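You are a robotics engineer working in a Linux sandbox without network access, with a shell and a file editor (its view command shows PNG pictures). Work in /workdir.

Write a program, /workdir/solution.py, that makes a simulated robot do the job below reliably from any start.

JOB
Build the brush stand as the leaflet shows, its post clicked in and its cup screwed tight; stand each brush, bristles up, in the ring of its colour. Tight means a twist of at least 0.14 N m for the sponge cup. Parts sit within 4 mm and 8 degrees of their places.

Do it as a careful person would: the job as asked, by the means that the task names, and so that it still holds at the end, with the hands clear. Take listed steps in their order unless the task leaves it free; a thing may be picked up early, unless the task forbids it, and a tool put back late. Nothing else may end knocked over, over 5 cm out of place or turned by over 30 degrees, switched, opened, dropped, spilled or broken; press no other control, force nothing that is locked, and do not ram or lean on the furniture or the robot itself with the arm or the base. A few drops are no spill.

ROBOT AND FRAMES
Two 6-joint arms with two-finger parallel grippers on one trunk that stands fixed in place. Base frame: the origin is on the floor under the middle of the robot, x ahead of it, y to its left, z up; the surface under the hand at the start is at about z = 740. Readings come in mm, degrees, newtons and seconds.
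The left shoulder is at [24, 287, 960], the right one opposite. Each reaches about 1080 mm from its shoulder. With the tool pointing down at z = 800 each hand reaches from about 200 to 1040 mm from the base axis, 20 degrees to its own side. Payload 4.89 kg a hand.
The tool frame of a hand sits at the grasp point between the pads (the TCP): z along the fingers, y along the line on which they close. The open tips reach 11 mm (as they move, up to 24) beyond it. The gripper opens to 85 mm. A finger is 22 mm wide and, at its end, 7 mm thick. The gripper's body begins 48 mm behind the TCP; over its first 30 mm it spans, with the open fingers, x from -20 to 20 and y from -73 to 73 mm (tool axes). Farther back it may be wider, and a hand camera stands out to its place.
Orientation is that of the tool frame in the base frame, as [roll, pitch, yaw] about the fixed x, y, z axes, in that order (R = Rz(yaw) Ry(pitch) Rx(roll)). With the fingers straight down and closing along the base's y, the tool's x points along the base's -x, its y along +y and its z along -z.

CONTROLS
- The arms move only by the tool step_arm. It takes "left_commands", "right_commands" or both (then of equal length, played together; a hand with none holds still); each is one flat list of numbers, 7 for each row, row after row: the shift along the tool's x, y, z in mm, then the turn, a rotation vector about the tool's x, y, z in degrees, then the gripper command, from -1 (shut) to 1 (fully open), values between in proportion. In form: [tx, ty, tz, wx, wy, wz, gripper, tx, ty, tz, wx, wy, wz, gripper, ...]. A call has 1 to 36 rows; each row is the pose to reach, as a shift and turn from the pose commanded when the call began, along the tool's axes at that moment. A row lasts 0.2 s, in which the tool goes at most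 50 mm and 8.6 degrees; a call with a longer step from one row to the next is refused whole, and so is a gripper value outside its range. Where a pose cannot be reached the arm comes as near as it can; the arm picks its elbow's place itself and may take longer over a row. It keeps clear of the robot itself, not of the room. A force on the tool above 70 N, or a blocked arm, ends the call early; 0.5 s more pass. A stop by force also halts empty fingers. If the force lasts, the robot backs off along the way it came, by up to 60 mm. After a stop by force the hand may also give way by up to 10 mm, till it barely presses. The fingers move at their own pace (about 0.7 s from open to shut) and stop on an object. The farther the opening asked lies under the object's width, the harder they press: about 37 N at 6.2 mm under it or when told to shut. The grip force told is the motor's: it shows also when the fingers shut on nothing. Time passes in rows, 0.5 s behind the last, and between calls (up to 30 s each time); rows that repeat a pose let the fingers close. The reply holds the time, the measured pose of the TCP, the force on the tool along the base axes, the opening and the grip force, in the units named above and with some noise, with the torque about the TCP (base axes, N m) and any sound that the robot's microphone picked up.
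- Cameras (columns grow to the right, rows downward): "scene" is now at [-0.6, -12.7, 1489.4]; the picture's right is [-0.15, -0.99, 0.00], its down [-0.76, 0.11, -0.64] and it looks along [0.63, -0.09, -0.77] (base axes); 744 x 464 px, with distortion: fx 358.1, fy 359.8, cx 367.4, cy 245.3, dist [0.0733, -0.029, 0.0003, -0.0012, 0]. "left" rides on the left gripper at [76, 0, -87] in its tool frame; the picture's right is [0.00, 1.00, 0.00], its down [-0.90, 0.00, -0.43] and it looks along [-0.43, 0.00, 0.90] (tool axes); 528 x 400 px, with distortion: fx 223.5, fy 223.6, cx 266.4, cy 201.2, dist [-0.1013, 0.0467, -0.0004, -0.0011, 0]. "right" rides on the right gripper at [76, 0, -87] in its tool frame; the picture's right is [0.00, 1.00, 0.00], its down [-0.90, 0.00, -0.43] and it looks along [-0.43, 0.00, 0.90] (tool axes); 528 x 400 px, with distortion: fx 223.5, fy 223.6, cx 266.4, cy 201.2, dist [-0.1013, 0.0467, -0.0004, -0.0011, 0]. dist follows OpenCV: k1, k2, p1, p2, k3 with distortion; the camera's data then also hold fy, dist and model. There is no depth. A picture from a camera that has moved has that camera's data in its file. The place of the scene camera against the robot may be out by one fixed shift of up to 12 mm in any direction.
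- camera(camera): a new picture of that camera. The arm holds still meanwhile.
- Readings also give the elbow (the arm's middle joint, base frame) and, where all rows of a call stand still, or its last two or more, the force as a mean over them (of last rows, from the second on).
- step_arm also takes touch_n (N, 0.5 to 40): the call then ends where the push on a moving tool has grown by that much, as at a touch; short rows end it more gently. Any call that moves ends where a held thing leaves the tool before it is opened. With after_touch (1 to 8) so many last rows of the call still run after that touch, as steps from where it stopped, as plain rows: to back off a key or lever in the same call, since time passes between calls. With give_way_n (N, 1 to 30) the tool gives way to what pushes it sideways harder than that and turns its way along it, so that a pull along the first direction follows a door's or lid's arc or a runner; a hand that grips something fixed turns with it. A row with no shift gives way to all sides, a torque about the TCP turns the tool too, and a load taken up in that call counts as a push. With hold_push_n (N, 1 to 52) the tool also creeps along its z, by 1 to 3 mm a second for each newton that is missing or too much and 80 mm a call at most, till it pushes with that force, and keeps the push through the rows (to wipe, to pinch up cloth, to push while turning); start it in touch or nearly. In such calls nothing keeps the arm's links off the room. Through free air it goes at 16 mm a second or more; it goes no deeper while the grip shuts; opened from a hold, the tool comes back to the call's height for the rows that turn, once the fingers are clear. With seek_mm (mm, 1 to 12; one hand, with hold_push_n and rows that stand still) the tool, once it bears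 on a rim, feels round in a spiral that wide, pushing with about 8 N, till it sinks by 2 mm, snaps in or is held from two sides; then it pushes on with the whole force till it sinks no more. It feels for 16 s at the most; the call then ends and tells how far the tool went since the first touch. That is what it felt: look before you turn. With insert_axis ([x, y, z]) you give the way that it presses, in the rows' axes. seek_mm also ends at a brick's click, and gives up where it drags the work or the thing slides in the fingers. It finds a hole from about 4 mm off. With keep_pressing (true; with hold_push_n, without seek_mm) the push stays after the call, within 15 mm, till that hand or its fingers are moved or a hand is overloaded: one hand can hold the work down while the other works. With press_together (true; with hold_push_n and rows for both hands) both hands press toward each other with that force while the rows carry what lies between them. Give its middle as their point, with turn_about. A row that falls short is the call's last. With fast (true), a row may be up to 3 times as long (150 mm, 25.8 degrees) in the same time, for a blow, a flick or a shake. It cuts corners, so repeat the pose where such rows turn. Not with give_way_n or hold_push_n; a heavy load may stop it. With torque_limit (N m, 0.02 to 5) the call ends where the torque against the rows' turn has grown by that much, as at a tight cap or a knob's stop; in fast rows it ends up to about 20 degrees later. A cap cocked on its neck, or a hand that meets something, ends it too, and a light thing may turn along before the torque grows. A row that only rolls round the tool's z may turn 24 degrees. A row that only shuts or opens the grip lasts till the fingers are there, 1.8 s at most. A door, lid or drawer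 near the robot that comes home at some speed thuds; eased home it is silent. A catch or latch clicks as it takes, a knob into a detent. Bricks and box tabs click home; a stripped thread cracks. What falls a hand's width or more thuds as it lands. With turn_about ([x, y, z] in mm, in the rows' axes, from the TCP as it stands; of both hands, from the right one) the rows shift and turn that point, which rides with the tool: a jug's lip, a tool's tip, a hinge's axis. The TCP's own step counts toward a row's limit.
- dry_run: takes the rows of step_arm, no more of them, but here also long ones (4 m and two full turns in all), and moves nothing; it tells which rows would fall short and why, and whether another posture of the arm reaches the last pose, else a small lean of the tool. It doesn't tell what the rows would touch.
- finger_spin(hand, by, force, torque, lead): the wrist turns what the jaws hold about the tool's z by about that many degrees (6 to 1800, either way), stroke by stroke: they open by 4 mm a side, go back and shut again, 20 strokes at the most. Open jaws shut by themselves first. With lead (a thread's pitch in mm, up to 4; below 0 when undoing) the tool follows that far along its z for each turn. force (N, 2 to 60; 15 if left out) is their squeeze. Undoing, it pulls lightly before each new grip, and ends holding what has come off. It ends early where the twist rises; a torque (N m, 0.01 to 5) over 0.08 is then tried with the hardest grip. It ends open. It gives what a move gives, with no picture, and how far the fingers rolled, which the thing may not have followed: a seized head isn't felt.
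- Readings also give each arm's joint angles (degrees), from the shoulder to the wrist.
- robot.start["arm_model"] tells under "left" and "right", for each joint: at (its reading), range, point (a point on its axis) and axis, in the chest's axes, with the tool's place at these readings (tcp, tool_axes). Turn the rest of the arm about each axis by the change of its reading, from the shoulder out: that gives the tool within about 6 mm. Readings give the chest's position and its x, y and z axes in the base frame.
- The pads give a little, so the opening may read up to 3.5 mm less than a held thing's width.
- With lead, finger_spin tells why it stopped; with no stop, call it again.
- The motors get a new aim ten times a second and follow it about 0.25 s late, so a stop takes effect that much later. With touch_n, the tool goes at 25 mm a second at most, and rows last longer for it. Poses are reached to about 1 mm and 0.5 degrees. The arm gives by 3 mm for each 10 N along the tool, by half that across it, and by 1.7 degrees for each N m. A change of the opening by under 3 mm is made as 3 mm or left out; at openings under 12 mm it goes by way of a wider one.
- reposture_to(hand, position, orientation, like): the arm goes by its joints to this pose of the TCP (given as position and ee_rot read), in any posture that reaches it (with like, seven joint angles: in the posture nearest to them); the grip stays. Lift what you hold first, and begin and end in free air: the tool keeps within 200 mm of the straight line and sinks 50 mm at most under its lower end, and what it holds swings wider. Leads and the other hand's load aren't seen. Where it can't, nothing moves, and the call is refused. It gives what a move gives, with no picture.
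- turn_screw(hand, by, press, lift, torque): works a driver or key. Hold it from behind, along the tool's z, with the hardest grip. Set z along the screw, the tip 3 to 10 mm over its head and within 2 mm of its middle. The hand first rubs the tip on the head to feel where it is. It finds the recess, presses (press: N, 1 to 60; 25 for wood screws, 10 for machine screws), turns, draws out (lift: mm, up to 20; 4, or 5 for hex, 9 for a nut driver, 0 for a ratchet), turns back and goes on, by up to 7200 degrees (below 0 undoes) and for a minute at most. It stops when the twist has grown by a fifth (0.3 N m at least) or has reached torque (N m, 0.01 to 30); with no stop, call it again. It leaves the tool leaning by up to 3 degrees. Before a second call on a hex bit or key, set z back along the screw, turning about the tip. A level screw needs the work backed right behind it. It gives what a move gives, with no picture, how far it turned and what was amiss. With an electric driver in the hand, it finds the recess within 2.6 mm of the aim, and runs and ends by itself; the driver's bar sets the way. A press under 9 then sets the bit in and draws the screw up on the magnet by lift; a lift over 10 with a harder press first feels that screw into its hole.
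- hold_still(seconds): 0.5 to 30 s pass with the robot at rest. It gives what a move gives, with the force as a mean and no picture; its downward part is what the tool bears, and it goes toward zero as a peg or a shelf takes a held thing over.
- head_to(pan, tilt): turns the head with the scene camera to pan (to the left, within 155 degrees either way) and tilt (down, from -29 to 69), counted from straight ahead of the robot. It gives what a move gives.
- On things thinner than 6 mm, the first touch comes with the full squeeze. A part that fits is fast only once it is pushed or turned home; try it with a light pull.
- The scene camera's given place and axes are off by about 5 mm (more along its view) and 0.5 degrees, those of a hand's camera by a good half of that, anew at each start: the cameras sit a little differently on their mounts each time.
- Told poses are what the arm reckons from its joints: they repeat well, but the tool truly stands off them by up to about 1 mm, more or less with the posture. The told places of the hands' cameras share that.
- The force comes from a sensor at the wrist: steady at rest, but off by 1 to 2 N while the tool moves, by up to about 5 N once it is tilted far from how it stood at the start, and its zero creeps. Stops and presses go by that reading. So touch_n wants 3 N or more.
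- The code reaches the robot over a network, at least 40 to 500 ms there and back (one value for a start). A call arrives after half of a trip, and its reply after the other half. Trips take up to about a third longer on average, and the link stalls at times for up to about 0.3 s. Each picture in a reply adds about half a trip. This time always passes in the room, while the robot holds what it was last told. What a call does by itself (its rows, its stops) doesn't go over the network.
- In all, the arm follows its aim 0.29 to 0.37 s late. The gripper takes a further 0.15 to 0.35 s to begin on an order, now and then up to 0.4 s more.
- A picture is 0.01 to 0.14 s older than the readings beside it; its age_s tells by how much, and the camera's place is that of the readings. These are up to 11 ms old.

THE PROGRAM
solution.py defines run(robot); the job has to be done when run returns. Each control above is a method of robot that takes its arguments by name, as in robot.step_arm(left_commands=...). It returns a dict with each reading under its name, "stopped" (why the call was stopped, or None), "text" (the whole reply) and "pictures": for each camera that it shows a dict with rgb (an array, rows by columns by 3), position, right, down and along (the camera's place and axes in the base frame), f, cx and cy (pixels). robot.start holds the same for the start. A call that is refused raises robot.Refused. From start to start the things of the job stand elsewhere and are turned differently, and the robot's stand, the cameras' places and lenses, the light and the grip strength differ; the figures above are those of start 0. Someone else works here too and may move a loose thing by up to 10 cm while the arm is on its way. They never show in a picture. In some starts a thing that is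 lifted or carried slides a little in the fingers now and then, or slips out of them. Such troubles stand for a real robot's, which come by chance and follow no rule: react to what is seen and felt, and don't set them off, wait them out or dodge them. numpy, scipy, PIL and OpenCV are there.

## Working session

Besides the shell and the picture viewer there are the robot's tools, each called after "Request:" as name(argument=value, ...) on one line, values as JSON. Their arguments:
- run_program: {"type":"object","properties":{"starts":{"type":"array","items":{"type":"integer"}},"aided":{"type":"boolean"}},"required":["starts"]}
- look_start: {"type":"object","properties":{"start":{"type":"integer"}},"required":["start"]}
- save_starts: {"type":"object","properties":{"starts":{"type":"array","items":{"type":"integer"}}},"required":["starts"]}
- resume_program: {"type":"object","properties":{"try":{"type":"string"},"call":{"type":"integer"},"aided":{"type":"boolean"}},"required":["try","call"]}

Start 0 reads:
t: 0.0
left_position: [540.0, 150.5, 1034.7]
left_ee_rot: [180.0, 0.0, -179.9]
left_contact_force: [0.0, 0.0, 0.0]
left_moment: [0.0, 0.0, 0.0]
left_opening: 85.1
left_grasp_force: 0.0
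left_joint angles: [15.2, 7.6, 0.0, 97.9, 105.5, 90.0, 15.3]
left_elbow: [111.9, 399.0, 1381.0]
right_position: [618.3, -358.6, 1030.7]
right_ee_rot: [-179.8, 0.1, -179.9]
right_contact_force: [0.0, 0.0, 0.0]
right_moment: [0.0, 0.0, 0.0]
right_opening: 85.1
right_grasp_force: 0.0
right_joint angles: [-7.5, 9.2, 0.0, 96.7, 106.0, 90.2, -7.5]
right_elbow: [127.9, -422.0, 1379.9]
chest position: [-0.0, -0.1, 960.2]
chest axes: [[1.0, 0.0004, 0.0], [-0.0004, 1.0, 0.0], [0.0, 0.0, 1.0]]
head pan, tilt: [-8.5, 50.5]
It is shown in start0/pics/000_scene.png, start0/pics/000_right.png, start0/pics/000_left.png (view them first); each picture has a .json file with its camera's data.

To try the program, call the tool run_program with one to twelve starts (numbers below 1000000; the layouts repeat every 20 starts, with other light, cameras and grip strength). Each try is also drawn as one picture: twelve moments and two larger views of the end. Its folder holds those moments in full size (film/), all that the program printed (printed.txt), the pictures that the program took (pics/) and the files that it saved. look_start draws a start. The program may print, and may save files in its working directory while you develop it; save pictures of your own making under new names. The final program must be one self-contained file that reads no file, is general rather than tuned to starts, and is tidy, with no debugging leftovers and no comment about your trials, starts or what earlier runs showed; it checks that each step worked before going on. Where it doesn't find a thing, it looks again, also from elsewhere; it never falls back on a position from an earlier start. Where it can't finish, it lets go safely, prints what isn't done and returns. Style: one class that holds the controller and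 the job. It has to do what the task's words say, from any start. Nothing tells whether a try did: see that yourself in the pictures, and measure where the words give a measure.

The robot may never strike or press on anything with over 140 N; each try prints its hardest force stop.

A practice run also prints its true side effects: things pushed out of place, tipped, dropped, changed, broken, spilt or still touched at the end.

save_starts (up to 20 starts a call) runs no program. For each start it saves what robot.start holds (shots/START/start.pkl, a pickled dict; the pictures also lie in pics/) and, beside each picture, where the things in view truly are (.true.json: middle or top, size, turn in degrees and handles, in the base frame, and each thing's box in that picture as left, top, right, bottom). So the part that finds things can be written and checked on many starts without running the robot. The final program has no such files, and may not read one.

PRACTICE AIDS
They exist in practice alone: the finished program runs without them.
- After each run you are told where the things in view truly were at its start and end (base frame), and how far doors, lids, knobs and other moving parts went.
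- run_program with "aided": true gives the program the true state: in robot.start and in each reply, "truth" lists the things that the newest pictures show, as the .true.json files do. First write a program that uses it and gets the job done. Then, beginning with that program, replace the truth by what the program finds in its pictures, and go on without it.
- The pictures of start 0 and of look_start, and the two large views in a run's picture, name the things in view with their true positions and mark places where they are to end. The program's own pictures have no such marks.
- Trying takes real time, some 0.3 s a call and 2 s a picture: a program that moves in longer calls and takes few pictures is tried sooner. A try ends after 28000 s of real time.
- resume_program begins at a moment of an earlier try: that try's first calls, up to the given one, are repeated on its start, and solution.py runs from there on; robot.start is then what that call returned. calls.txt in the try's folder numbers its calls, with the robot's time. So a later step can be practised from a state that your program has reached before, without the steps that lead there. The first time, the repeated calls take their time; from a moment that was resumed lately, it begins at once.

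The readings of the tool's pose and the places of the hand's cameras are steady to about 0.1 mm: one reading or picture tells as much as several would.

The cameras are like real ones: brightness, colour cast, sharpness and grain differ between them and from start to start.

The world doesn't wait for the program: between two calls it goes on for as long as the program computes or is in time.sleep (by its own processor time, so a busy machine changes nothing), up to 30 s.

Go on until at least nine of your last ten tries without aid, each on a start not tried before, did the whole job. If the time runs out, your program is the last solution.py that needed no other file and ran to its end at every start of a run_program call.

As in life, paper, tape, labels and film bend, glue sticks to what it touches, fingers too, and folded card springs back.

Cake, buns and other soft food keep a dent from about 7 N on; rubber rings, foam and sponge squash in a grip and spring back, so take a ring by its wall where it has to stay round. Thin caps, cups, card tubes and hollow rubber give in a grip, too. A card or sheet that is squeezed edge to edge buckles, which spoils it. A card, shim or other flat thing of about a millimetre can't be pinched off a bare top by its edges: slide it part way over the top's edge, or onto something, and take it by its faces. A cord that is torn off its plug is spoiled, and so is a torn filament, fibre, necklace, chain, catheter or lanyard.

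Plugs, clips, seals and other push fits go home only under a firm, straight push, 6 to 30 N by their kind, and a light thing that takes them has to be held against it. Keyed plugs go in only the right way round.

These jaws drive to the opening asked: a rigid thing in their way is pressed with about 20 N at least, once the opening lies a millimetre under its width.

```bash
cd /workdir && ls -laR . | head -50 && cat start0/pics/*.json
```

```text
.:
total 16
drwxr-xr-x  4 agent agent 4096 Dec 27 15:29 .
drwxr-xr-x 22 root  root  4096 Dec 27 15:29 ..
drwxr-xr-x  2 agent agent 4096 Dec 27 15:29 pics
drwxr-xr-x  3 agent agent 4096 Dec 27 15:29 start0

./pics:
total 8
drwxr-xr-x 2 agent agent 4096 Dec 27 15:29 .
drwxr-xr-x 4 agent agent 4096 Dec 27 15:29 ..

./start0:
total 12
drwxr-xr-x 3 agent agent 4096 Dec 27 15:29 .
drwxr-xr-x 4 agent agent 4096 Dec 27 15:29 ..
drwxr-xr-x 2 agent agent 4096 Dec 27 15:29 pics

./start0/pics:
total 1116
drwxr-xr-x 2 agent agent   4096 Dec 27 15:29 .
drwxr-xr-x 3 agent agent   4096 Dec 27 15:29 ..
-rw-r--r-- 1 agent agent    274 Jan  1  1970 000_left.json
-rw-r--r-- 1 agent agent 295404 Jan  1  1970 000_left.png
-rw-r--r-- 1 agent agent    275 Jan  1  1970 000_right.json
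-rw-r--r-- 1 agent agent 311979 Jan  1  1970 000_right.png
-rw-r--r-- 1 agent agent    273 Jan  1  1970 000_scene.json
-rw-r--r-- 1 agent agent 503968 Jan  1  1970 000_scene.png
{"position": [463.4, 150.0, 1122.2], "right": [0.0015, 1.0, -0.0004], "down": [0.9025, -0.0012, 0.4308], "along": [0.4308, -0.001, -0.9025], "f": 223.5, "cx": 266.4, "cy": 201.2, "fy": 223.6, "dist": [-0.1013, 0.0467, -0.0004, -0.0011, 0], "model": "radial", "age_s": 0.113}{"position": [541.2, -358.5, 1117.3], "right": [0.0009, 1.0, -0.0029], "down": [0.9021, 0.0005, 0.4314], "along": [0.4314, -0.0031, -0.9021], "f": 223.5, "cx": 266.4, "cy": 201.2, "fy": 223.6, "dist": [-0.1013, 0.0467, -0.0004, -0.0011, 0], "model": "radial", "age_s": 0.104}{"position": [-0.6, -12.7, 1489.4], "right": [-0.1469, -0.9892, 0.0], "down": [-0.7636, 0.1134, -0.6357], "along": [0.6288, -0.0934, -0.772], "f": 358.1, "cx": 367.4, "cy": 245.3, "fy": 359.8, "dist": [0.0733, -0.029, 0.0003, -0.0012, 0], "model": "radial", "age_s": 0.111}
```

View /workdir/start0/pics/000_scene.png

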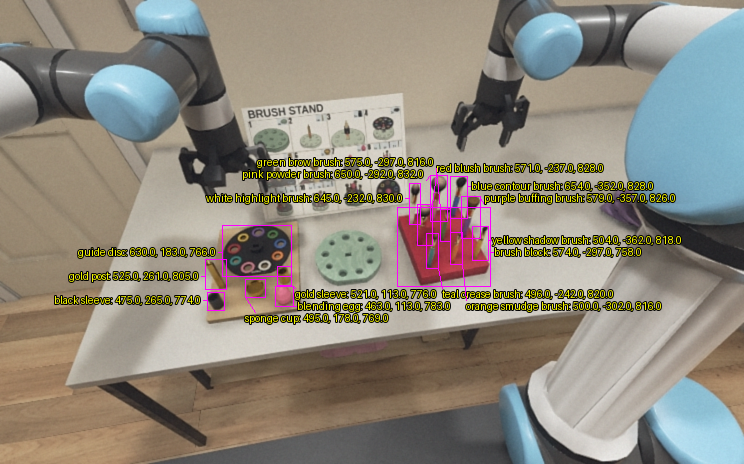

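View /workdir/start0/pics/000_right.png

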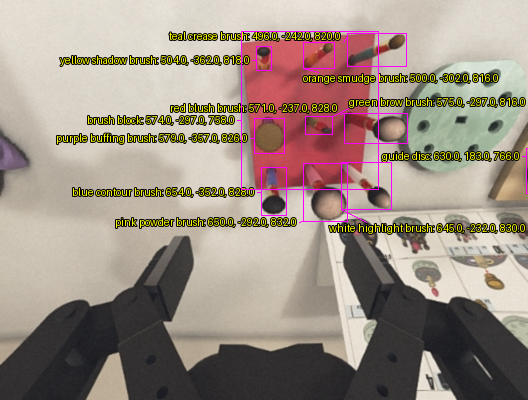

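View /workdir/start0/pics/000_left.png

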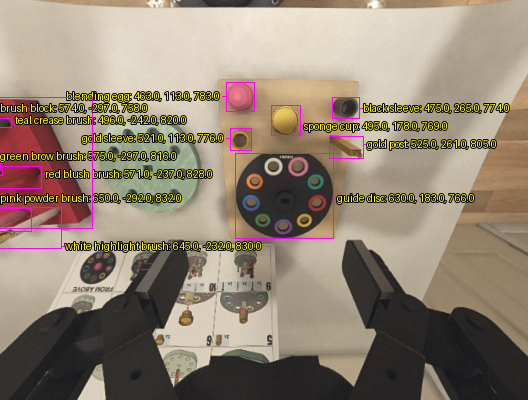

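Request:
save_starts(starts=[0,1,2,3,4,5,6,7,8,9,10,11,12,13,14,15,16,17,18,19])

```text
shots/0: start.pkl, pics/000_scene.true.json, pics/000_right.true.json, pics/000_left.true.json
shots/1: start.pkl, pics/000_scene.true.json, pics/000_right.true.json, pics/000_left.true.json
shots/2: start.pkl, pics/000_scene.true.json, pics/000_right.true.json, pics/000_left.true.json
shots/3: start.pkl, pics/000_scene.true.json, pics/000_right.true.json, pics/000_left.true.json
shots/4: start.pkl, pics/000_scene.true.json, pics/000_right.true.json, pics/000_left.true.json
shots/5: start.pkl, pics/000_scene.true.json, pics/000_right.true.json, pics/000_left.true.json
shots/6: start.pkl, pics/000_scene.true.json, pics/000_right.true.json, pics/000_left.true.json
shots/7: start.pkl, pics/000_scene.true.json, pics/000_right.true.json, pics/000_left.true.json
shots/8: start.pkl, pics/000_scene.true.json, pics/000_right.true.json, pics/000_left.true.json
shots/9: start.pkl, pics/000_scene.true.json, pics/000_right.true.json, pics/000_left.true.json
shots/10: start.pkl, pics/000_scene.true.json, pics/000_right.true.json, pics/000_left.true.json
shots/11: start.pkl, pics/000_scene.true.json, pics/000_right.true.json, pics/000_left.true.json
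shots/12: start.pkl, pics/000_scene.true.json, pics/000_right.true.json, pics/000_left.true.json
shots/13: start.pkl, pics/000_scene.true.json, pics/000_right.true.json, pics/000_left.true.json
shots/14: start.pkl, pics/000_scene.true.json, pics/000_right.true.json, pics/000_left.true.json
shots/15: start.pkl, pics/000_scene.true.json, pics/000_right.true.json, pics/000_left.true.json
shots/16: start.pkl, pics/000_scene.true.json, pics/000_right.true.json, pics/000_left.true.json
shots/17: start.pkl, pics/000_scene.true.json, pics/000_right.true.json, pics/000_left.true.json
shots/18: start.pkl, pics/000_scene.true.json, pics/000_right.true.json, pics/000_left.true.json
shots/19: start.pkl, pics/000_scene.true.json, pics/000_right.true.json, pics/000_left.true.json
```

```bash
cd /workdir && ls -R . | head -60; nproc; free -g; python3 -c "import cv2, scipy, numpy; print(cv2.__version__, scipy.__version__, numpy.__version__)"; pip list 2>/dev/null
```

```text
.:
pics
shots
start0

./pics:

./shots:
0
1
10
11
12
13
14
15
16
17
18
19
2
3
4
5
6
7
8
9

./shots/0:
pics
start.pkl

./shots/0/pics:
000_left.json
000_left.png
000_left.true.json
000_right.json
000_right.png
000_right.true.json
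000_scene.json
000_scene.png
000_scene.true.json

./shots/1:
pics
start.pkl

./shots/1/pics:
000_left.json
000_left.png
000_left.true.json
000_right.json
000_right.png
000_right.true.json
000_scene.json
000_scene.png
000_scene.true.json

./shots/10:
2
               total        used        free      shared  buff/cache   available
Mem:               3           0           3           0           0           3
Swap:              0           0           0
4.12.0 1.16.1 2.3.5
```

```bash
cd /workdir && cat shots/0/pics/000_scene.true.json; echo; python3 -c "
import pickle
d=pickle.load(open('shots/0/start.pkl','rb'))
for k,v in d.items():
    if k=='pictures':
        for c,p in v.items(): print(c,{a:(b if a!='rgb' else b.shape) for a,b in p.items()})
    else: print(k,':',v)
"
python3 -c "
from PIL import Image
im=Image.open('shots/0/pics/000_scene.png').crop((190,80,520,340)).resize((1320,1040),Image.LANCZOS); im.save('pics/a.png')
"
```

```text
{"time_s": 0.0, "things": [{"name": "black sleeve", "centre": [475.0, 265.0, 774.0], "size": [27.0, 27.0, 36.0], "yaw": -143.0, "tilt": 0, "foot_top_z": [756.0, 792.0], "box": [207, 292, 224, 310]}, {"name": "guide disc", "centre": [630.0, 183.0, 766.0], "size": [172.0, 164.0, 20.0], "yaw": -90.0, "tilt": 0, "foot_top_z": [756.0, 776.0], "box": [222, 225, 291, 276]}, {"name": "gold sleeve", "centre": [521.0, 113.0, 776.0], "size": [27.0, 27.0, 40.0], "yaw": -90.0, "tilt": 0, "foot_top_z": [756.0, 796.0], "box": [277, 266, 291, 285]}, {"name": "blending egg", "centre": [463.0, 113.0, 783.0], "size": [39.0, 39.0, 54.0], "yaw": -90.0, "tilt": 0, "foot_top_z": [756.0, 810.0], "box": [275, 286, 293, 306]}, {"name": "pink powder brush", "centre": [650.0, -292.0, 832.0], "size": [33.0, 34.0, 173.0], "yaw": -86.0, "tilt": 0, "foot_top_z":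 [746.0, 919.0], "box": [430, 175, 447, 221]}, {"name": "teal crease brush", "centre": [496.0, -242.0, 820.0], "size": [11.0, 11.0, 149.0], "yaw": -86.0, "tilt": 0, "foot_top_z": [746.0, 895.0], "box": [426, 233, 438, 268]}, {"name": "red blush brush", "centre": [571.0, -237.0, 828.0], "size": [27.0, 23.0, 163.0], "yaw": -86.0, "tilt": 0, "foot_top_z": [746.0, 909.0], "box": [417, 204, 432, 245]}, {"name": "yellow shadow brush", "centre": [504.0, -362.0, 818.0], "size": [11.0, 11.0, 144.0], "yaw": -86.0, "tilt": 0, "foot_top_z": [746.0, 890.0], "box": [472, 226, 488, 260]}, {"name": "purple buffing brush", "centre": [579.0, -357.0, 826.0], "size": [25.0, 27.0, 159.0], "yaw": -86.0, "tilt": 0, "foot_top_z": [746.0, 905.0], "box": [461, 196, 480, 238]}, {"name": "green brow brush", "centre": [575.0, -297.0, 816.0], "size": [11.0, 11.0, 139.0], "yaw": -86.0, "tilt": 0, "foot_top_z": [746.0, 885.0], "box": [440, 209, 450, 241]}, {"name": "blue contour brush", "centre": [654.0, -352.0, 828.0], "size": [24.0, 17.0, 163.0], "yaw": -86.0, "tilt": 0, "foot_top_z": [746.0, 909.0], "box": [450, 176, 467, 218]}, {"name": "orange smudge brush", "centre": [500.0, -302.0, 816.0], "size": [11.0, 11.0, 139.0], "yaw": -86.0, "tilt": 0, "foot_top_z": [746.0, 885.0], "box": [450, 232, 462, 264]}, {"name": "white highlight brush", "centre": [645.0, -232.0, 830.0], "size": [19.0, 20.0, 167.0], "yaw": -86.0, "tilt": 0, "foot_top_z": [746.0, 913.0], "box": [409, 183, 420, 224]}, {"name": "gold post", "centre": [525.0, 261.0, 805.0], "size": [14.0, 9.0, 121.0], "yaw": -90.0, "tilt": 0, "foot_top_z": [744.0, 865.0], "box": [205, 259, 226, 289]}, {"name": "sponge cup", "centre": [495.0, 178.0, 769.0], "size": [41.0, 41.0, 27.0], "yaw": -90.0, "tilt": 0, "foot_top_z": [756.0, 783.0], "box": [245, 279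, 265, 297]}, {"name": "brush block", "centre": [574.0, -297.0, 758.0], "size": [175.0, 209.0, 36.0], "yaw": -86.0, "tilt": 0, "foot_top_z": [740.0, 776.0], "box": [397, 207, 490, 286]}]}
stopped : None
text : t: 0.0
left_position: [540.0, 150.5, 1034.7]
left_ee_rot: [180.0, 0.0, -179.9]
left_contact_force: [0.0, 0.0, 0.0]
left_moment: [0.0, 0.0, 0.0]
left_opening: 85.1
left_grasp_force: 0.0
left_joint angles: [15.2, 7.6, 0.0, 97.9, 105.5, 90.0, 15.3]
left_elbow: [111.9, 399.0, 1381.0]
right_position: [618.3, -358.6, 1030.7]
right_ee_rot: [-179.8, 0.1, -179.9]
right_contact_force: [0.0, 0.0, 0.0]
right_moment: [0.0, 0.0, 0.0]
right_opening: 85.1
right_grasp_force: 0.0
right_joint angles: [-7.5, 9.2, 0.0, 96.7, 106.0, 90.2, -7.5]
right_elbow: [127.9, -422.0, 1379.9]
chest position: [-0.0, -0.1, 960.2]
chest axes: [[1.0, 0.0004, 0.0], [-0.0004, 1.0, 0.0], [0.0, 0.0, 1.0]]
head pan, tilt: [-8.5, 50.5]
t : 0.0
left_position : [540.0, 150.5, 1034.7]
left_ee_rot : [180.0, 0.0, -179.9]
left_contact_force : [0.0, 0.0, 0.0]
left_moment : [0.0, 0.0, 0.0]
left_opening : 85.1
left_grasp_force : 0.0
left_joint angles : [15.2, 7.6, 0.0, 97.9, 105.5, 90.0, 15.3]
left_elbow : [111.9, 399.0, 1381.0]
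right_position : [618.3, -358.6, 1030.7]
right_ee_rot : [-179.8, 0.1, -179.9]
right_contact_force : [0.0, 0.0, 0.0]
right_moment : [0.0, 0.0, 0.0]
right_opening : 85.1
right_grasp_force : 0.0
right_joint angles : [-7.5, 9.2, 0.0, 96.7, 106.0, 90.2, -7.5]
right_elbow : [127.9, -422.0, 1379.9]
chest position : [-0.0, -0.1, 960.2]
chest axes : [[1.0, 0.0004, 0.0], [-0.0004, 1.0, 0.0], [0.0, 0.0, 1.0]]
head pan, tilt : [-8.5, 50.5]
scene {'position': array([-6.0000e-01, -1.2700e+01,  1.4894e+03]), 'right': array([-0.1469, -0.9892,  0.    ]), 'down': array([-0.7636,  0.1134, -0.6357]), 'along': array([ 0.6288, -0.0934, -0.772 ]), 'f': 358.1, 'cx': 367.4, 'cy': 245.3, 'fy': 359.8, 'dist': array([ 0.0733, -0.029 ,  0.0003, -0.0012,  0.    ]), 'model': 'radial', 'age_s': 0.111, 'rgb': (464, 744, 3)}
right {'position': array([ 541.2, -358.5, 1117.3]), 'right': array([ 9.0e-04,  1.0e+00, -2.9e-03]), 'down': array([9.021e-01, 5.000e-04, 4.314e-01]), 'along': array([ 0.4314, -0.0031, -0.9021]), 'f': 223.5, 'cx': 266.4, 'cy': 201.2, 'fy': 223.6, 'dist': array([-0.1013,  0.0467, -0.0004, -0.0011,  0.    ]), 'model': 'radial', 'age_s': 0.104, 'rgb': (400, 528, 3)}
left {'position': array([ 463.4,  150. , 1122.2]), 'right': array([ 1.5e-03,  1.0e+00, -4.0e-04]), 'down': array([ 0.9025, -0.0012,  0.4308]), 'along': array([ 0.4308, -0.001 , -0.9025]), 'f': 223.5, 'cx': 266.4, 'cy': 201.2, 'fy': 223.6, 'dist': array([-0.1013,  0.0467, -0.0004, -0.0011,  0.    ]), 'model': 'radial', 'age_s': 0.113, 'rgb': (400, 528, 3)}
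arm_model : {'left': {'at': [15.21, 7.56, 0.0, 97.92, 105.52, 89.98, 15.25], 'range': [[-170.0, 170.0], [-95.0, 112.0], [0.0, 0.0], [2.0, 164.0], [-66.0, 273.0], [-170.0, 170.0], [-175.0, 175.0]], 'point': [[60.0, 420.0, 0.0], [23.8, 286.8, 0.0], [23.8, 286.8, 0.0], [112.1, 398.6, 421.3], [476.6, 299.4, 316.7], [443.3, 176.9, 316.7], [539.9, 150.6, 216.8]], 'axis': [[0.0, 0.0, -1.0], [0.2624, 0.965, 0.0], [0.0, 0.0, 0.0], [0.2624, 0.965, 0.0], [-0.2624, -0.965, 0.0], [0.965, -0.2624, 0.0008], [-0.0007, 0.0005, 1.0]], 'slides': [False, False, False, False, False, False, False], 'tcp': [540.0, 150.5, 74.8], 'tool_axes': [[-1.0, -0.0007, -0.0007], [-0.0007, 1.0, -0.0005], [0.0007, -0.0005, -1.0]]}, 'right': {'at': [-7.48, 9.19, 0.0, 96.67, 105.96, 90.16, -7.53], 'range': [[-170.0, 170.0], [-95.0, 112.0], [0.0, 0.0], [2.0, 164.0], [-66.0, 273.0], [-170.0, 170.0], [-175.0, 175.0]], 'point': [[60.0, -420.0, 0.0], [78.0, -283.2, 0.0], [78.0, -283.2, 0.0], [128.2, -421.9, 419.5], [502.1, -471.0, 312.4], [518.6, -345.0, 312.4], [617.9, -358.3, 212.6]], 'axis': [[0.0, 0.0, 1.0], [0.1301, 0.9915, 0.0], [0.0, 0.0, 0.0], [0.1301, 0.9915, 0.0], [-0.1301, -0.9915, 0.0], [-0.9915, 0.1301, -0.0017], [0.0014, -0.0029, -1.0]], 'slides': [False, False, False, False, False, False, False], 'tcp': [618.1, -358.8, 70.5], 'tool_axes': [[-1.0, -0.0009, -0.0014], [-0.0009, 1.0, -0.0029], [0.0014, -0.0029, -1.0]]}}
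```

View /workdir/pics/a.png

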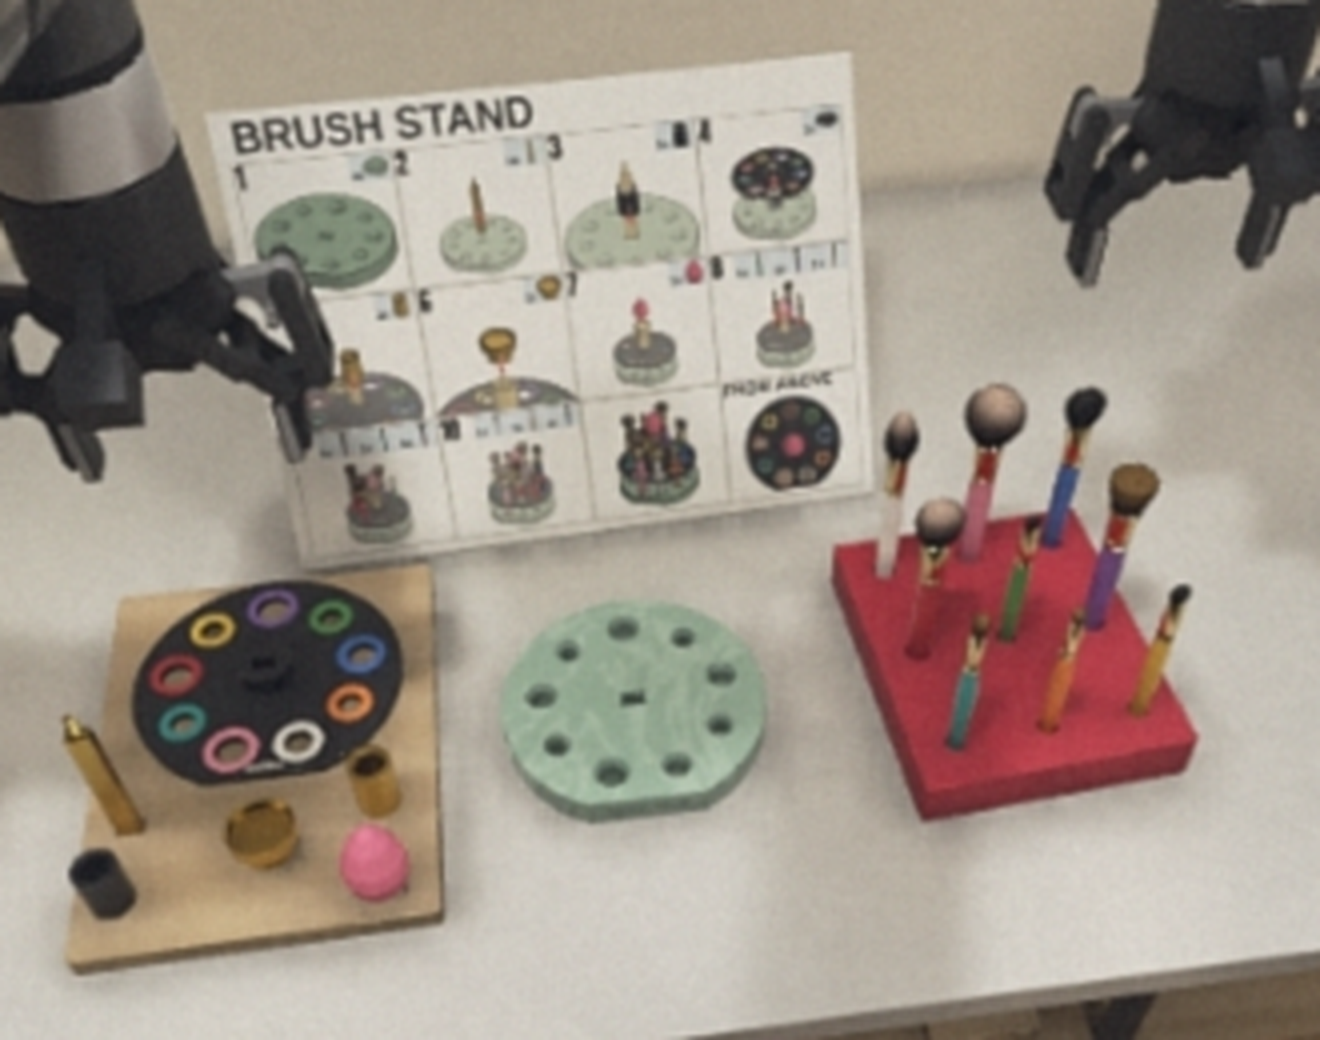

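```bash
cd /workdir && python3 -c "
from PIL import Image
for k in range(4):
    W=Image.new('RGB',(1500,1200))
    for i in range(6):
        s=k*6+i
        if s>=20: break
        im=Image.open(f'shots/{s}/pics/000_scene.png').crop((140,70,590,350)).resize((750,400),Image.LANCZOS)
        W.paste(im,((i%2)*750,(i//2)*400))
    W.save(f'pics/all{k}.png')
"
python3 -c "
import json,pickle
for s in range(20):
    T={}
    for c in ['scene','left','right']:
        for t in json.load(open(f'shots/{s}/pics/000_{c}.true.json'))['things']: T[t['name']]=t
    d=pickle.load(open(f'shots/{s}/start.pkl','rb'))
    print('---',s,d['left_position'],d['left_ee_rot'],d['right_position'],d['right_ee_rot'],d['head pan, tilt'],d['chest position'])
    for n in sorted(T):
        if s<3 or 'brush' not in n or n=='brush block': print('  ',n,T[n]['centre'],T[n]['size'],T[n]['yaw'],T[n]['foot_top_z'])
"
```

```text
--- 0 [540.0, 150.5, 1034.7] [180.0, 0.0, -179.9] [618.3, -358.6, 1030.7] [-179.8, 0.1, -179.9] [-8.5, 50.5] [-0.0, -0.1, 960.2]
   black sleeve [475.0, 265.0, 774.0] [27.0, 27.0, 36.0] -143.0 [756.0, 792.0]
   blending egg [463.0, 113.0, 783.0] [39.0, 39.0, 54.0] -90.0 [756.0, 810.0]
   blue contour brush [654.0, -352.0, 828.0] [24.0, 17.0, 163.0] -86.0 [746.0, 909.0]
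   brush block [574.0, -297.0, 758.0] [175.0, 209.0, 36.0] -86.0 [740.0, 776.0]
   gold post [525.0, 261.0, 805.0] [14.0, 9.0, 121.0] -90.0 [744.0, 865.0]
   gold sleeve [521.0, 113.0, 776.0] [27.0, 27.0, 40.0] -90.0 [756.0, 796.0]
   green brow brush [575.0, -297.0, 816.0] [11.0, 11.0, 139.0] -86.0 [746.0, 885.0]
   guide disc [630.0, 183.0, 766.0] [172.0, 164.0, 20.0] -90.0 [756.0, 776.0]
   orange smudge brush [500.0, -302.0, 816.0] [11.0, 11.0, 139.0] -86.0 [746.0, 885.0]
   pink powder brush [650.0, -292.0, 832.0] [33.0, 34.0, 173.0] -86.0 [746.0, 919.0]
   purple buffing brush [579.0, -357.0, 826.0] [25.0, 27.0, 159.0] -86.0 [746.0, 905.0]
   red blush brush [571.0, -237.0, 828.0] [27.0, 23.0, 163.0] -86.0 [746.0, 909.0]
   sponge cup [495.0, 178.0, 769.0] [41.0, 41.0, 27.0] -90.0 [756.0, 783.0]
   teal crease brush [496.0, -242.0, 820.0] [11.0, 11.0, 149.0] -86.0 [746.0, 895.0]
   white highlight brush [645.0, -232.0, 830.0] [19.0, 20.0, 167.0] -86.0 [746.0, 913.0]
   yellow shadow brush [504.0, -362.0, 818.0] [11.0, 11.0, 144.0] -86.0 [746.0, 890.0]
--- 1 [534.7, 169.4, 1045.9] [179.6, 0.0, 179.8] [705.7, -329.3, 1014.3] [180.0, 0.0, 180.0] [4.7, 51.3] [-0.1, -0.1, 960.0]
   black sleeve [446.0, 270.0, 774.0] [27.0, 27.0, 36.0] 137.0 [756.0, 792.0]
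   blending egg [466.0, 167.0, 783.0] [39.0, 39.0, 54.0] -91.0 [756.0, 810.0]
   blue contour brush [625.0, -282.0, 828.0] [24.0, 17.0, 163.0] -85.0 [746.0, 909.0]
   gold post [531.0, 313.0, 805.0] [14.0, 9.0, 121.0] -91.0 [744.0, 865.0]
   gold sleeve [495.0, 239.0, 776.0] [27.0, 27.0, 40.0] 170.0 [756.0, 796.0]
   green brow brush [545.0, -228.0, 816.0] [11.0, 11.0, 139.0] -85.0 [746.0, 885.0]
   guide disc [634.0, 233.0, 766.0] [172.0, 164.0, 20.0] -91.0 [756.0, 776.0]
   orange smudge brush [470.0, -235.0, 816.0] [11.0, 11.0, 139.0] -85.0 [746.0, 885.0]
   parts board [582.0, 234.0, 748.0] [210.0, 280.0, 16.0] -91.0 [740.0, 756.0]
   pink powder brush [620.0, -222.0, 832.0] [33.0, 34.0, 173.0] -85.0 [746.0, 919.0]
   purple buffing brush [550.0, -288.0, 826.0] [25.0, 27.0, 159.0] -85.0 [746.0, 905.0]
   red blush brush [540.0, -169.0, 828.0] [27.0, 23.0, 163.0] -85.0 [746.0, 909.0]
   sponge cup [440.0, 365.0, 758.0] [41.0, 41.0, 27.0] 44.0 [727.0, 789.0]
   teal crease brush [465.0, -175.0, 820.0] [11.0, 11.0, 149.0] -85.0 [746.0, 895.0]
   white highlight brush [615.0, -162.0, 830.0] [19.0, 20.0, 167.0] -85.0 [746.0, 913.0]
   yellow shadow brush [475.0, -294.0, 818.0] [11.0, 11.0, 144.0] -85.0 [746.0, 890.0]
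--- 2 [551.3, 237.0, 1080.8] [180.0, -0.1, 180.0] [605.2, -196.6, 1055.1] [-180.0, 0.1, -179.9] [0.6, 51.9] [-0.1, 0.2, 960.0]
   black sleeve [416.0, 342.0, 774.0] [27.0, 27.0, 36.0] -166.0 [756.0, 792.0]
   blending egg [420.0, 185.0, 783.0] [39.0, 39.0, 54.0] -88.0 [756.0, 810.0]
   blue contour brush [594.0, -282.0, 828.0] [24.0, 17.0, 163.0] -87.0 [746.0, 909.0]
   brush block [515.0, -227.0, 758.0] [175.0, 209.0, 36.0] -87.0 [740.0, 776.0]
   gold post [479.0, 335.0, 805.0] [14.0, 9.0, 121.0] -88.0 [744.0, 865.0]
   gold sleeve [397.0, 244.0, 776.0] [27.0, 27.0, 40.0] 68.0 [756.0, 796.0]
   green brow brush [515.0, -227.0, 816.0] [11.0, 11.0, 139.0] -87.0 [746.0, 885.0]
   guide disc [586.0, 260.0, 766.0] [172.0, 164.0, 20.0] -88.0 [756.0, 776.0]
   orange smudge brush [440.0, -231.0, 816.0] [11.0, 11.0, 139.0] -87.0 [746.0, 885.0]
   pink powder brush [590.0, -223.0, 832.0] [33.0, 34.0, 173.0] -87.0 [746.0, 919.0]
   purple buffing brush [519.0, -287.0, 826.0] [25.0, 27.0, 159.0] -87.0 [746.0, 905.0]
   red blush brush [512.0, -167.0, 828.0] [27.0, 23.0, 163.0] -87.0 [746.0, 909.0]
   sponge cup [451.0, 251.0, 769.0] [41.0, 41.0, 27.0] -88.0 [756.0, 783.0]
   teal crease brush [437.0, -171.0, 820.0] [11.0, 11.0, 149.0] -87.0 [746.0, 895.0]
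   white highlight brush [587.0, -163.0, 830.0] [19.0, 20.0, 167.0] -87.0 [746.0, 913.0]
   yellow shadow brush [444.0, -291.0, 818.0] [11.0, 11.0, 144.0] -87.0 [746.0, 890.0]
--- 3 [536.0, 164.3, 1081.4] [-179.9, 0.1, 180.0] [588.3, -421.6, 1005.3] [-180.0, 0.0, -180.0] [-4.6, 45.7] [0.1, 0.1, 959.9]
   black sleeve [582.0, 180.0, 774.0] [27.0, 27.0, 36.0] -113.0 [756.0, 792.0]
   blending egg [561.0, 120.0, 783.0] [39.0, 39.0, 54.0] -90.0 [756.0, 810.0]
   brush block [657.0, -306.0, 758.0] [175.0, 209.0, 36.0] -89.0 [740.0, 776.0]
   gold post [623.0, 268.0, 805.0] [14.0, 9.0, 121.0] -90.0 [744.0, 865.0]
   gold sleeve [809.0, 112.0, 776.0] [27.0, 27.0, 40.0] 133.0 [756.0, 796.0]
   guide disc [739.0, 256.0, 766.0] [172.0, 164.0, 20.0] -99.0 [756.0, 776.0]
   sponge cup [686.0, 119.0, 769.0] [41.0, 41.0, 27.0] 69.0 [756.0, 783.0]
--- 4 [522.1, 204.3, 1101.7] [-180.0, 0.0, 180.0] [623.1, -288.3, 1021.7] [-180.0, 0.1, -180.0] [-1.6, 47.9] [-0.1, 0.1, 960.1]
   black sleeve [612.0, 217.0, 774.0] [27.0, 27.0, 36.0] -96.0 [756.0, 792.0]
   blending egg [547.0, 183.0, 783.0] [39.0, 39.0, 54.0] -72.0 [756.0, 810.0]
   brush block [664.0, -274.0, 758.0] [175.0, 209.0, 36.0] -92.0 [740.0, 776.0]
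   gold post [621.0, 270.0, 805.0] [14.0, 9.0, 121.0] -87.0 [744.0, 865.0]
   gold sleeve [624.0, 122.0, 776.0] [27.0, 27.0, 40.0] -87.0 [756.0, 796.0]
   guide disc [729.0, 198.0, 766.0] [172.0, 164.0, 20.0] -87.0 [756.0, 776.0]
   sponge cup [533.0, 316.0, 758.0] [41.0, 41.0, 27.0] -165.0 [729.0, 786.0]
--- 5 [559.3, 21.2, 1096.9] [-180.0, -0.1, 180.0] [585.6, -435.3, 1023.3] [-180.0, 0.0, -179.9] [-2.2, 52.4] [-0.0, 0.1, 960.0]
   black sleeve [437.0, 69.0, 774.0] [27.0, 27.0, 36.0] 94.0 [756.0, 792.0]
   blending egg [495.0, 58.0, 783.0] [39.0, 39.0, 54.0] -53.0 [756.0, 810.0]
   brush block [515.0, -343.0, 758.0] [175.0, 209.0, 36.0] -95.0 [740.0, 776.0]
   gold post [455.0, 206.0, 805.0] [14.0, 9.0, 121.0] -81.0 [744.0, 865.0]
   gold sleeve [397.0, 218.0, 776.0] [27.0, 27.0, 40.0] -23.0 [756.0, 796.0]
   guide disc [593.0, 247.0, 766.0] [172.0, 164.0, 20.0] -14.0 [756.0, 776.0]
   sponge cup [439.0, 119.0, 769.0] [41.0, 41.0, 27.0] -81.0 [756.0, 783.0]
--- 6 [560.5, 26.8, 1032.5] [180.0, 0.0, -180.0] [518.8, -365.2, 1113.0] [-180.0, 0.0, 180.0] [-9.3, 50.7] [-0.0, 0.1, 960.2]
   black sleeve [456.0, 168.0, 774.0] [27.0, 27.0, 36.0] 132.0 [756.0, 792.0]
   blending egg [465.0, 20.0, 783.0] [39.0, 39.0, 54.0] -84.0 [756.0, 810.0]
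   gold post [510.0, 174.0, 805.0] [14.0, 9.0, 121.0] -84.0 [744.0, 865.0]
   gold sleeve [438.0, 88.0, 776.0] [27.0, 27.0, 40.0] -113.0 [756.0, 796.0]
   guide disc [623.0, 108.0, 766.0] [172.0, 164.0, 20.0] -84.0 [756.0, 776.0]
   parts board [571.0, 102.0, 748.0] [210.0, 280.0, 16.0] -84.0 [740.0, 756.0]
   sponge cup [489.0, 88.0, 769.0] [41.0, 41.0, 27.0] -84.0 [756.0, 783.0]
--- 7 [556.5, 310.1, 1105.6] [179.9, 0.0, -180.0] [617.6, -246.6, 1065.1] [-180.0, 0.0, 180.0] [8.6, 48.1] [-0.0, -0.1, 960.1]
   black sleeve [486.0, 382.0, 774.0] [27.0, 27.0, 36.0] -45.0 [756.0, 792.0]
   blending egg [520.0, 224.0, 783.0] [39.0, 39.0, 54.0] -81.0 [756.0, 810.0]
   brush block [620.0, -196.0, 758.0] [175.0, 209.0, 36.0] -104.0 [740.0, 776.0]
   gold post [558.0, 380.0, 805.0] [14.0, 9.0, 121.0] -81.0 [744.0, 865.0]
   gold sleeve [578.0, 233.0, 776.0] [27.0, 27.0, 40.0] -81.0 [756.0, 796.0]
   guide disc [674.0, 319.0, 766.0] [172.0, 164.0, 20.0] -81.0 [756.0, 776.0]
   sponge cup [488.0, 315.0, 769.0] [41.0, 41.0, 27.0] 125.0 [756.0, 783.0]
--- 8 [517.1, 215.4, 1076.1] [180.0, 0.1, -179.9] [686.3, -354.5, 1010.5] [-179.8, 0.0, -179.9] [1.1, 47.5] [-0.0, -0.1, 960.0]
   black sleeve [505.0, 274.0, 753.0] [27.0, 27.0, 36.0] 90.0 [734.0, 772.0]
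   blending egg [565.0, 341.0, 783.0] [39.0, 39.0, 54.0] 167.0 [756.0, 810.0]
   brush block [669.0, -248.0, 758.0] [175.0, 209.0, 36.0] -91.0 [740.0, 776.0]
   gold post [625.0, 341.0, 805.0] [14.0, 9.0, 121.0] -92.0 [744.0, 865.0]
   gold sleeve [546.0, 186.0, 776.0] [27.0, 27.0, 40.0] 102.0 [756.0, 796.0]
   guide disc [741.0, 231.0, 766.0] [172.0, 164.0, 20.0] 93.0 [756.0, 776.0]
   sponge cup [603.0, 239.0, 769.0] [41.0, 41.0, 27.0] -11.0 [756.0, 783.0]
--- 9 [549.7, 107.5, 1016.3] [180.0, 0.0, -179.9] [638.0, -353.3, 1063.1] [-179.8, 0.1, -179.9] [-6.1, 53.8] [0.0, 0.0, 959.9]
   black sleeve [414.0, 255.0, 774.0] [27.0, 27.0, 36.0] 85.0 [756.0, 792.0]
   blending egg [424.0, 120.0, 783.0] [39.0, 39.0, 54.0] -88.0 [756.0, 810.0]
   gold post [481.0, 270.0, 805.0] [14.0, 9.0, 121.0] -88.0 [744.0, 865.0]
   gold sleeve [369.0, 232.0, 754.0] [27.0, 27.0, 40.0] 81.0 [735.0, 772.0]
   guide disc [589.0, 195.0, 766.0] [172.0, 164.0, 20.0] -88.0 [756.0, 776.0]
   parts board [537.0, 194.0, 748.0] [210.0, 280.0, 16.0] -88.0 [740.0, 756.0]
   sponge cup [454.0, 186.0, 769.0] [41.0, 41.0, 27.0] -88.0 [756.0, 783.0]
--- 10 [558.6, 49.6, 1072.6] [180.0, 0.0, 180.0] [545.8, -327.8, 1110.8] [-180.0, 0.0, -180.0] [-6.0, 56.1] [0.0, 0.0, 959.8]
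   black sleeve [435.0, 218.0, 774.0] [27.0, 27.0, 36.0] -16.0 [756.0, 792.0]
   blending egg [334.0, 98.0, 757.0] [39.0, 39.0, 54.0] -94.0 [726.0, 789.0]
   gold post [474.0, 238.0, 805.0] [14.0, 9.0, 121.0] -89.0 [744.0, 865.0]
   gold sleeve [473.0, 90.0, 776.0] [27.0, 27.0, 40.0] -89.0 [756.0, 796.0]
   guide disc [581.0, 162.0, 766.0] [172.0, 164.0, 20.0] -89.0 [756.0, 776.0]
   parts board [529.0, 161.0, 748.0] [210.0, 280.0, 16.0] -89.0 [740.0, 756.0]
   sponge cup [446.0, 155.0, 769.0] [41.0, 41.0, 27.0] -89.0 [756.0, 783.0]
--- 11 [547.6, 116.7, 1057.6] [180.0, 0.1, 179.9] [583.1, -350.5, 1084.4] [-180.0, 0.0, -180.0] [-5.2, 46.2] [0.0, 0.1, 960.0]
   black sleeve [609.0, 214.0, 774.0] [27.0, 27.0, 36.0] -95.0 [756.0, 792.0]
   blending egg [553.0, 172.0, 783.0] [39.0, 39.0, 54.0] 71.0 [756.0, 810.0]
   brush block [642.0, -304.0, 758.0] [175.0, 209.0, 36.0] -89.0 [740.0, 776.0]
   gold post [623.0, 268.0, 805.0] [14.0, 9.0, 121.0] -90.0 [744.0, 865.0]
   gold sleeve [586.0, 116.0, 776.0] [27.0, 27.0, 40.0] 123.0 [756.0, 796.0]
   guide disc [728.0, 190.0, 766.0] [172.0, 164.0, 20.0] -90.0 [756.0, 776.0]
   sponge cup [551.0, 291.0, 769.0] [41.0, 41.0, 27.0] 58.0 [756.0, 783.0]
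--- 12 [548.1, 118.2, 1073.8] [180.0, 0.0, 180.0] [577.5, -400.4, 1019.7] [-180.0, 0.0, 180.0] [1.4, 52.0] [-0.0, -0.0, 960.0]
   black sleeve [457.0, 255.0, 774.0] [27.0, 27.0, 36.0] -85.0 [756.0, 792.0]
   blending egg [461.0, 115.0, 783.0] [39.0, 39.0, 54.0] -90.0 [756.0, 810.0]
   brush block [541.0, -288.0, 758.0] [175.0, 209.0, 36.0] -93.0 [740.0, 776.0]
   gold post [524.0, 262.0, 805.0] [14.0, 9.0, 121.0] -90.0 [744.0, 865.0]
   gold sleeve [519.0, 114.0, 776.0] [27.0, 27.0, 40.0] -90.0 [756.0, 796.0]
   guide disc [628.0, 184.0, 766.0] [172.0, 164.0, 20.0] -90.0 [756.0, 776.0]
   sponge cup [493.0, 180.0, 769.0] [41.0, 41.0, 27.0] -90.0 [756.0, 783.0]
--- 13 [547.3, 125.9, 1075.4] [-179.9, 0.0, -179.9] [533.2, -273.2, 1042.7] [179.9, -0.1, 179.9] [-5.7, 50.3] [0.1, -0.1, 960.0]
   black sleeve [483.0, 326.0, 754.0] [27.0, 27.0, 36.0] 32.0 [736.0, 771.0]
   blending egg [506.0, 117.0, 783.0] [39.0, 39.0, 54.0] -95.0 [756.0, 810.0]
   brush block [593.0, -291.0, 758.0] [175.0, 209.0, 36.0] -83.0 [740.0, 776.0]
   gold post [580.0, 259.0, 805.0] [14.0, 9.0, 121.0] -95.0 [744.0, 865.0]
   gold sleeve [564.0, 112.0, 776.0] [27.0, 27.0, 40.0] -95.0 [756.0, 796.0]
   guide disc [678.0, 173.0, 766.0] [172.0, 164.0, 20.0] -95.0 [756.0, 776.0]
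   sponge cup [543.0, 179.0, 769.0] [41.0, 41.0, 27.0] -95.0 [756.0, 783.0]
--- 14 [668.9, 338.2, 1068.6] [-180.0, 0.0, -180.0] [528.9, -185.8, 1080.6] [-180.0, 0.0, 180.0] [2.5, 55.4] [-0.1, -0.1, 959.9]
   black sleeve [374.0, 385.0, 774.0] [27.0, 27.0, 36.0] 72.0 [756.0, 792.0]
   blending egg [348.0, 248.0, 783.0] [39.0, 39.0, 54.0] -102.0 [756.0, 810.0]
   brush block [479.0, -189.0, 758.0] [175.0, 209.0, 36.0] -93.0 [740.0, 776.0]
   gold post [439.0, 381.0, 805.0] [14.0, 9.0, 121.0] -102.0 [744.0, 865.0]
   gold sleeve [405.0, 237.0, 776.0] [27.0, 27.0, 40.0] -102.0 [756.0, 796.0]
   guide disc [526.0, 283.0, 766.0] [172.0, 164.0, 20.0] -102.0 [756.0, 776.0]
   sponge cup [393.0, 305.0, 769.0] [41.0, 41.0, 27.0] -102.0 [756.0, 783.0]
--- 15 [544.5, 131.2, 1077.6] [179.9, 0.0, 179.8] [566.6, -313.4, 1004.8] [180.0, 0.0, -179.9] [1.3, 52.5] [0.0, -0.1, 960.0]
   black sleeve [493.0, 282.0, 774.0] [27.0, 27.0, 36.0] 111.0 [756.0, 792.0]
   blending egg [409.0, 137.0, 761.0] [39.0, 39.0, 54.0] -79.0 [732.0, 790.0]
   brush block [548.0, -279.0, 758.0] [175.0, 209.0, 36.0] -88.0 [740.0, 776.0]
   gold post [528.0, 281.0, 805.0] [14.0, 9.0, 121.0] -87.0 [744.0, 865.0]
   gold sleeve [532.0, 133.0, 776.0] [27.0, 27.0, 40.0] -87.0 [756.0, 796.0]
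   guide disc [637.0, 208.0, 766.0] [172.0, 164.0, 20.0] -87.0 [756.0, 776.0]
   sponge cup [458.0, 202.0, 769.0] [41.0, 41.0, 27.0] 93.0 [756.0, 783.0]
--- 16 [472.9, 28.2, 1112.7] [-179.9, 0.0, 179.9] [551.2, -478.0, 1031.2] [-180.0, 0.1, 180.0] [-17.3, 52.0] [-0.0, 0.1, 960.1]
   black sleeve [455.0, 187.0, 774.0] [27.0, 27.0, 36.0] 174.0 [756.0, 792.0]
   blending egg [467.0, 39.0, 783.0] [39.0, 39.0, 54.0] -86.0 [756.0, 810.0]
   brush block [563.0, -387.0, 758.0] [175.0, 209.0, 36.0] -94.0 [740.0, 776.0]
   gold post [518.0, 191.0, 805.0] [14.0, 9.0, 121.0] -86.0 [744.0, 865.0]
   gold sleeve [525.0, 43.0, 776.0] [27.0, 27.0, 40.0] -86.0 [756.0, 796.0]
   guide disc [628.0, 121.0, 766.0] [172.0, 164.0, 20.0] -86.0 [756.0, 776.0]
   sponge cup [494.0, 106.0, 769.0] [41.0, 41.0, 27.0] -86.0 [756.0, 783.0]
--- 17 [541.1, 273.3, 1025.1] [-179.9, 0.1, 179.9] [522.8, -202.3, 1084.5] [-180.0, 0.0, -180.0] [4.5, 56.7] [-0.1, 0.0, 960.0]
   black sleeve [416.0, 207.0, 774.0] [27.0, 27.0, 36.0] 176.0 [756.0, 792.0]
   blending egg [295.0, 208.0, 758.0] [39.0, 39.0, 54.0] 75.0 [729.0, 787.0]
   gold post [423.0, 368.0, 805.0] [14.0, 9.0, 121.0] -90.0 [744.0, 865.0]
   gold sleeve [406.0, 272.0, 776.0] [27.0, 27.0, 40.0] -67.0 [756.0, 796.0]
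   guide disc [528.0, 290.0, 766.0] [172.0, 164.0, 20.0] -90.0 [756.0, 776.0]
   parts board [476.0, 290.0, 748.0] [210.0, 280.0, 16.0] -90.0 [740.0, 756.0]
   sponge cup [342.0, 388.0, 769.0] [41.0, 41.0, 27.0] 108.0 [756.0, 783.0]
--- 18 [550.3, 106.8, 1097.2] [-180.0, 0.1, -180.0] [572.5, -282.6, 1052.1] [-180.0, 0.0, -179.9] [0.4, 51.0] [-0.2, 0.1, 959.9]
   black sleeve [447.0, 302.0, 774.0] [27.0, 27.0, 36.0] 88.0 [756.0, 792.0]
   blending egg [463.0, 151.0, 783.0] [39.0, 39.0, 54.0] -167.0 [756.0, 810.0]
   brush block [571.0, -294.0, 758.0] [175.0, 209.0, 36.0] -99.0 [740.0, 776.0]
   gold post [522.0, 296.0, 805.0] [14.0, 9.0, 121.0] -85.0 [744.0, 865.0]
   gold sleeve [530.0, 148.0, 776.0] [27.0, 27.0, 40.0] -85.0 [756.0, 796.0]
   guide disc [633.0, 227.0, 766.0] [172.0, 164.0, 20.0] -85.0 [756.0, 776.0]
   sponge cup [464.0, 233.0, 769.0] [41.0, 41.0, 27.0] -25.0 [756.0, 783.0]
--- 19 [633.5, 243.5, 1067.8] [180.0, 0.0, 180.0] [584.2, -285.1, 1009.6] [-180.0, -0.1, 180.0] [2.1, 51.3] [0.0, -0.1, 959.9]
   black sleeve [467.0, 280.0, 774.0] [27.0, 27.0, 36.0] -164.0 [756.0, 792.0]
   blending egg [471.0, 121.0, 783.0] [39.0, 39.0, 54.0] -92.0 [756.0, 810.0]
   brush block [562.0, -290.0, 758.0] [175.0, 209.0, 36.0] -87.0 [740.0, 776.0]
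   gold post [537.0, 267.0, 805.0] [14.0, 9.0, 121.0] -92.0 [744.0, 865.0]
   gold sleeve [529.0, 119.0, 776.0] [27.0, 27.0, 40.0] -92.0 [756.0, 796.0]
   guide disc [640.0, 186.0, 766.0] [172.0, 164.0, 20.0] -92.0 [756.0, 776.0]
   sponge cup [449.0, 184.0, 769.0] [41.0, 41.0, 27.0] -36.0 [756.0, 783.0]
```

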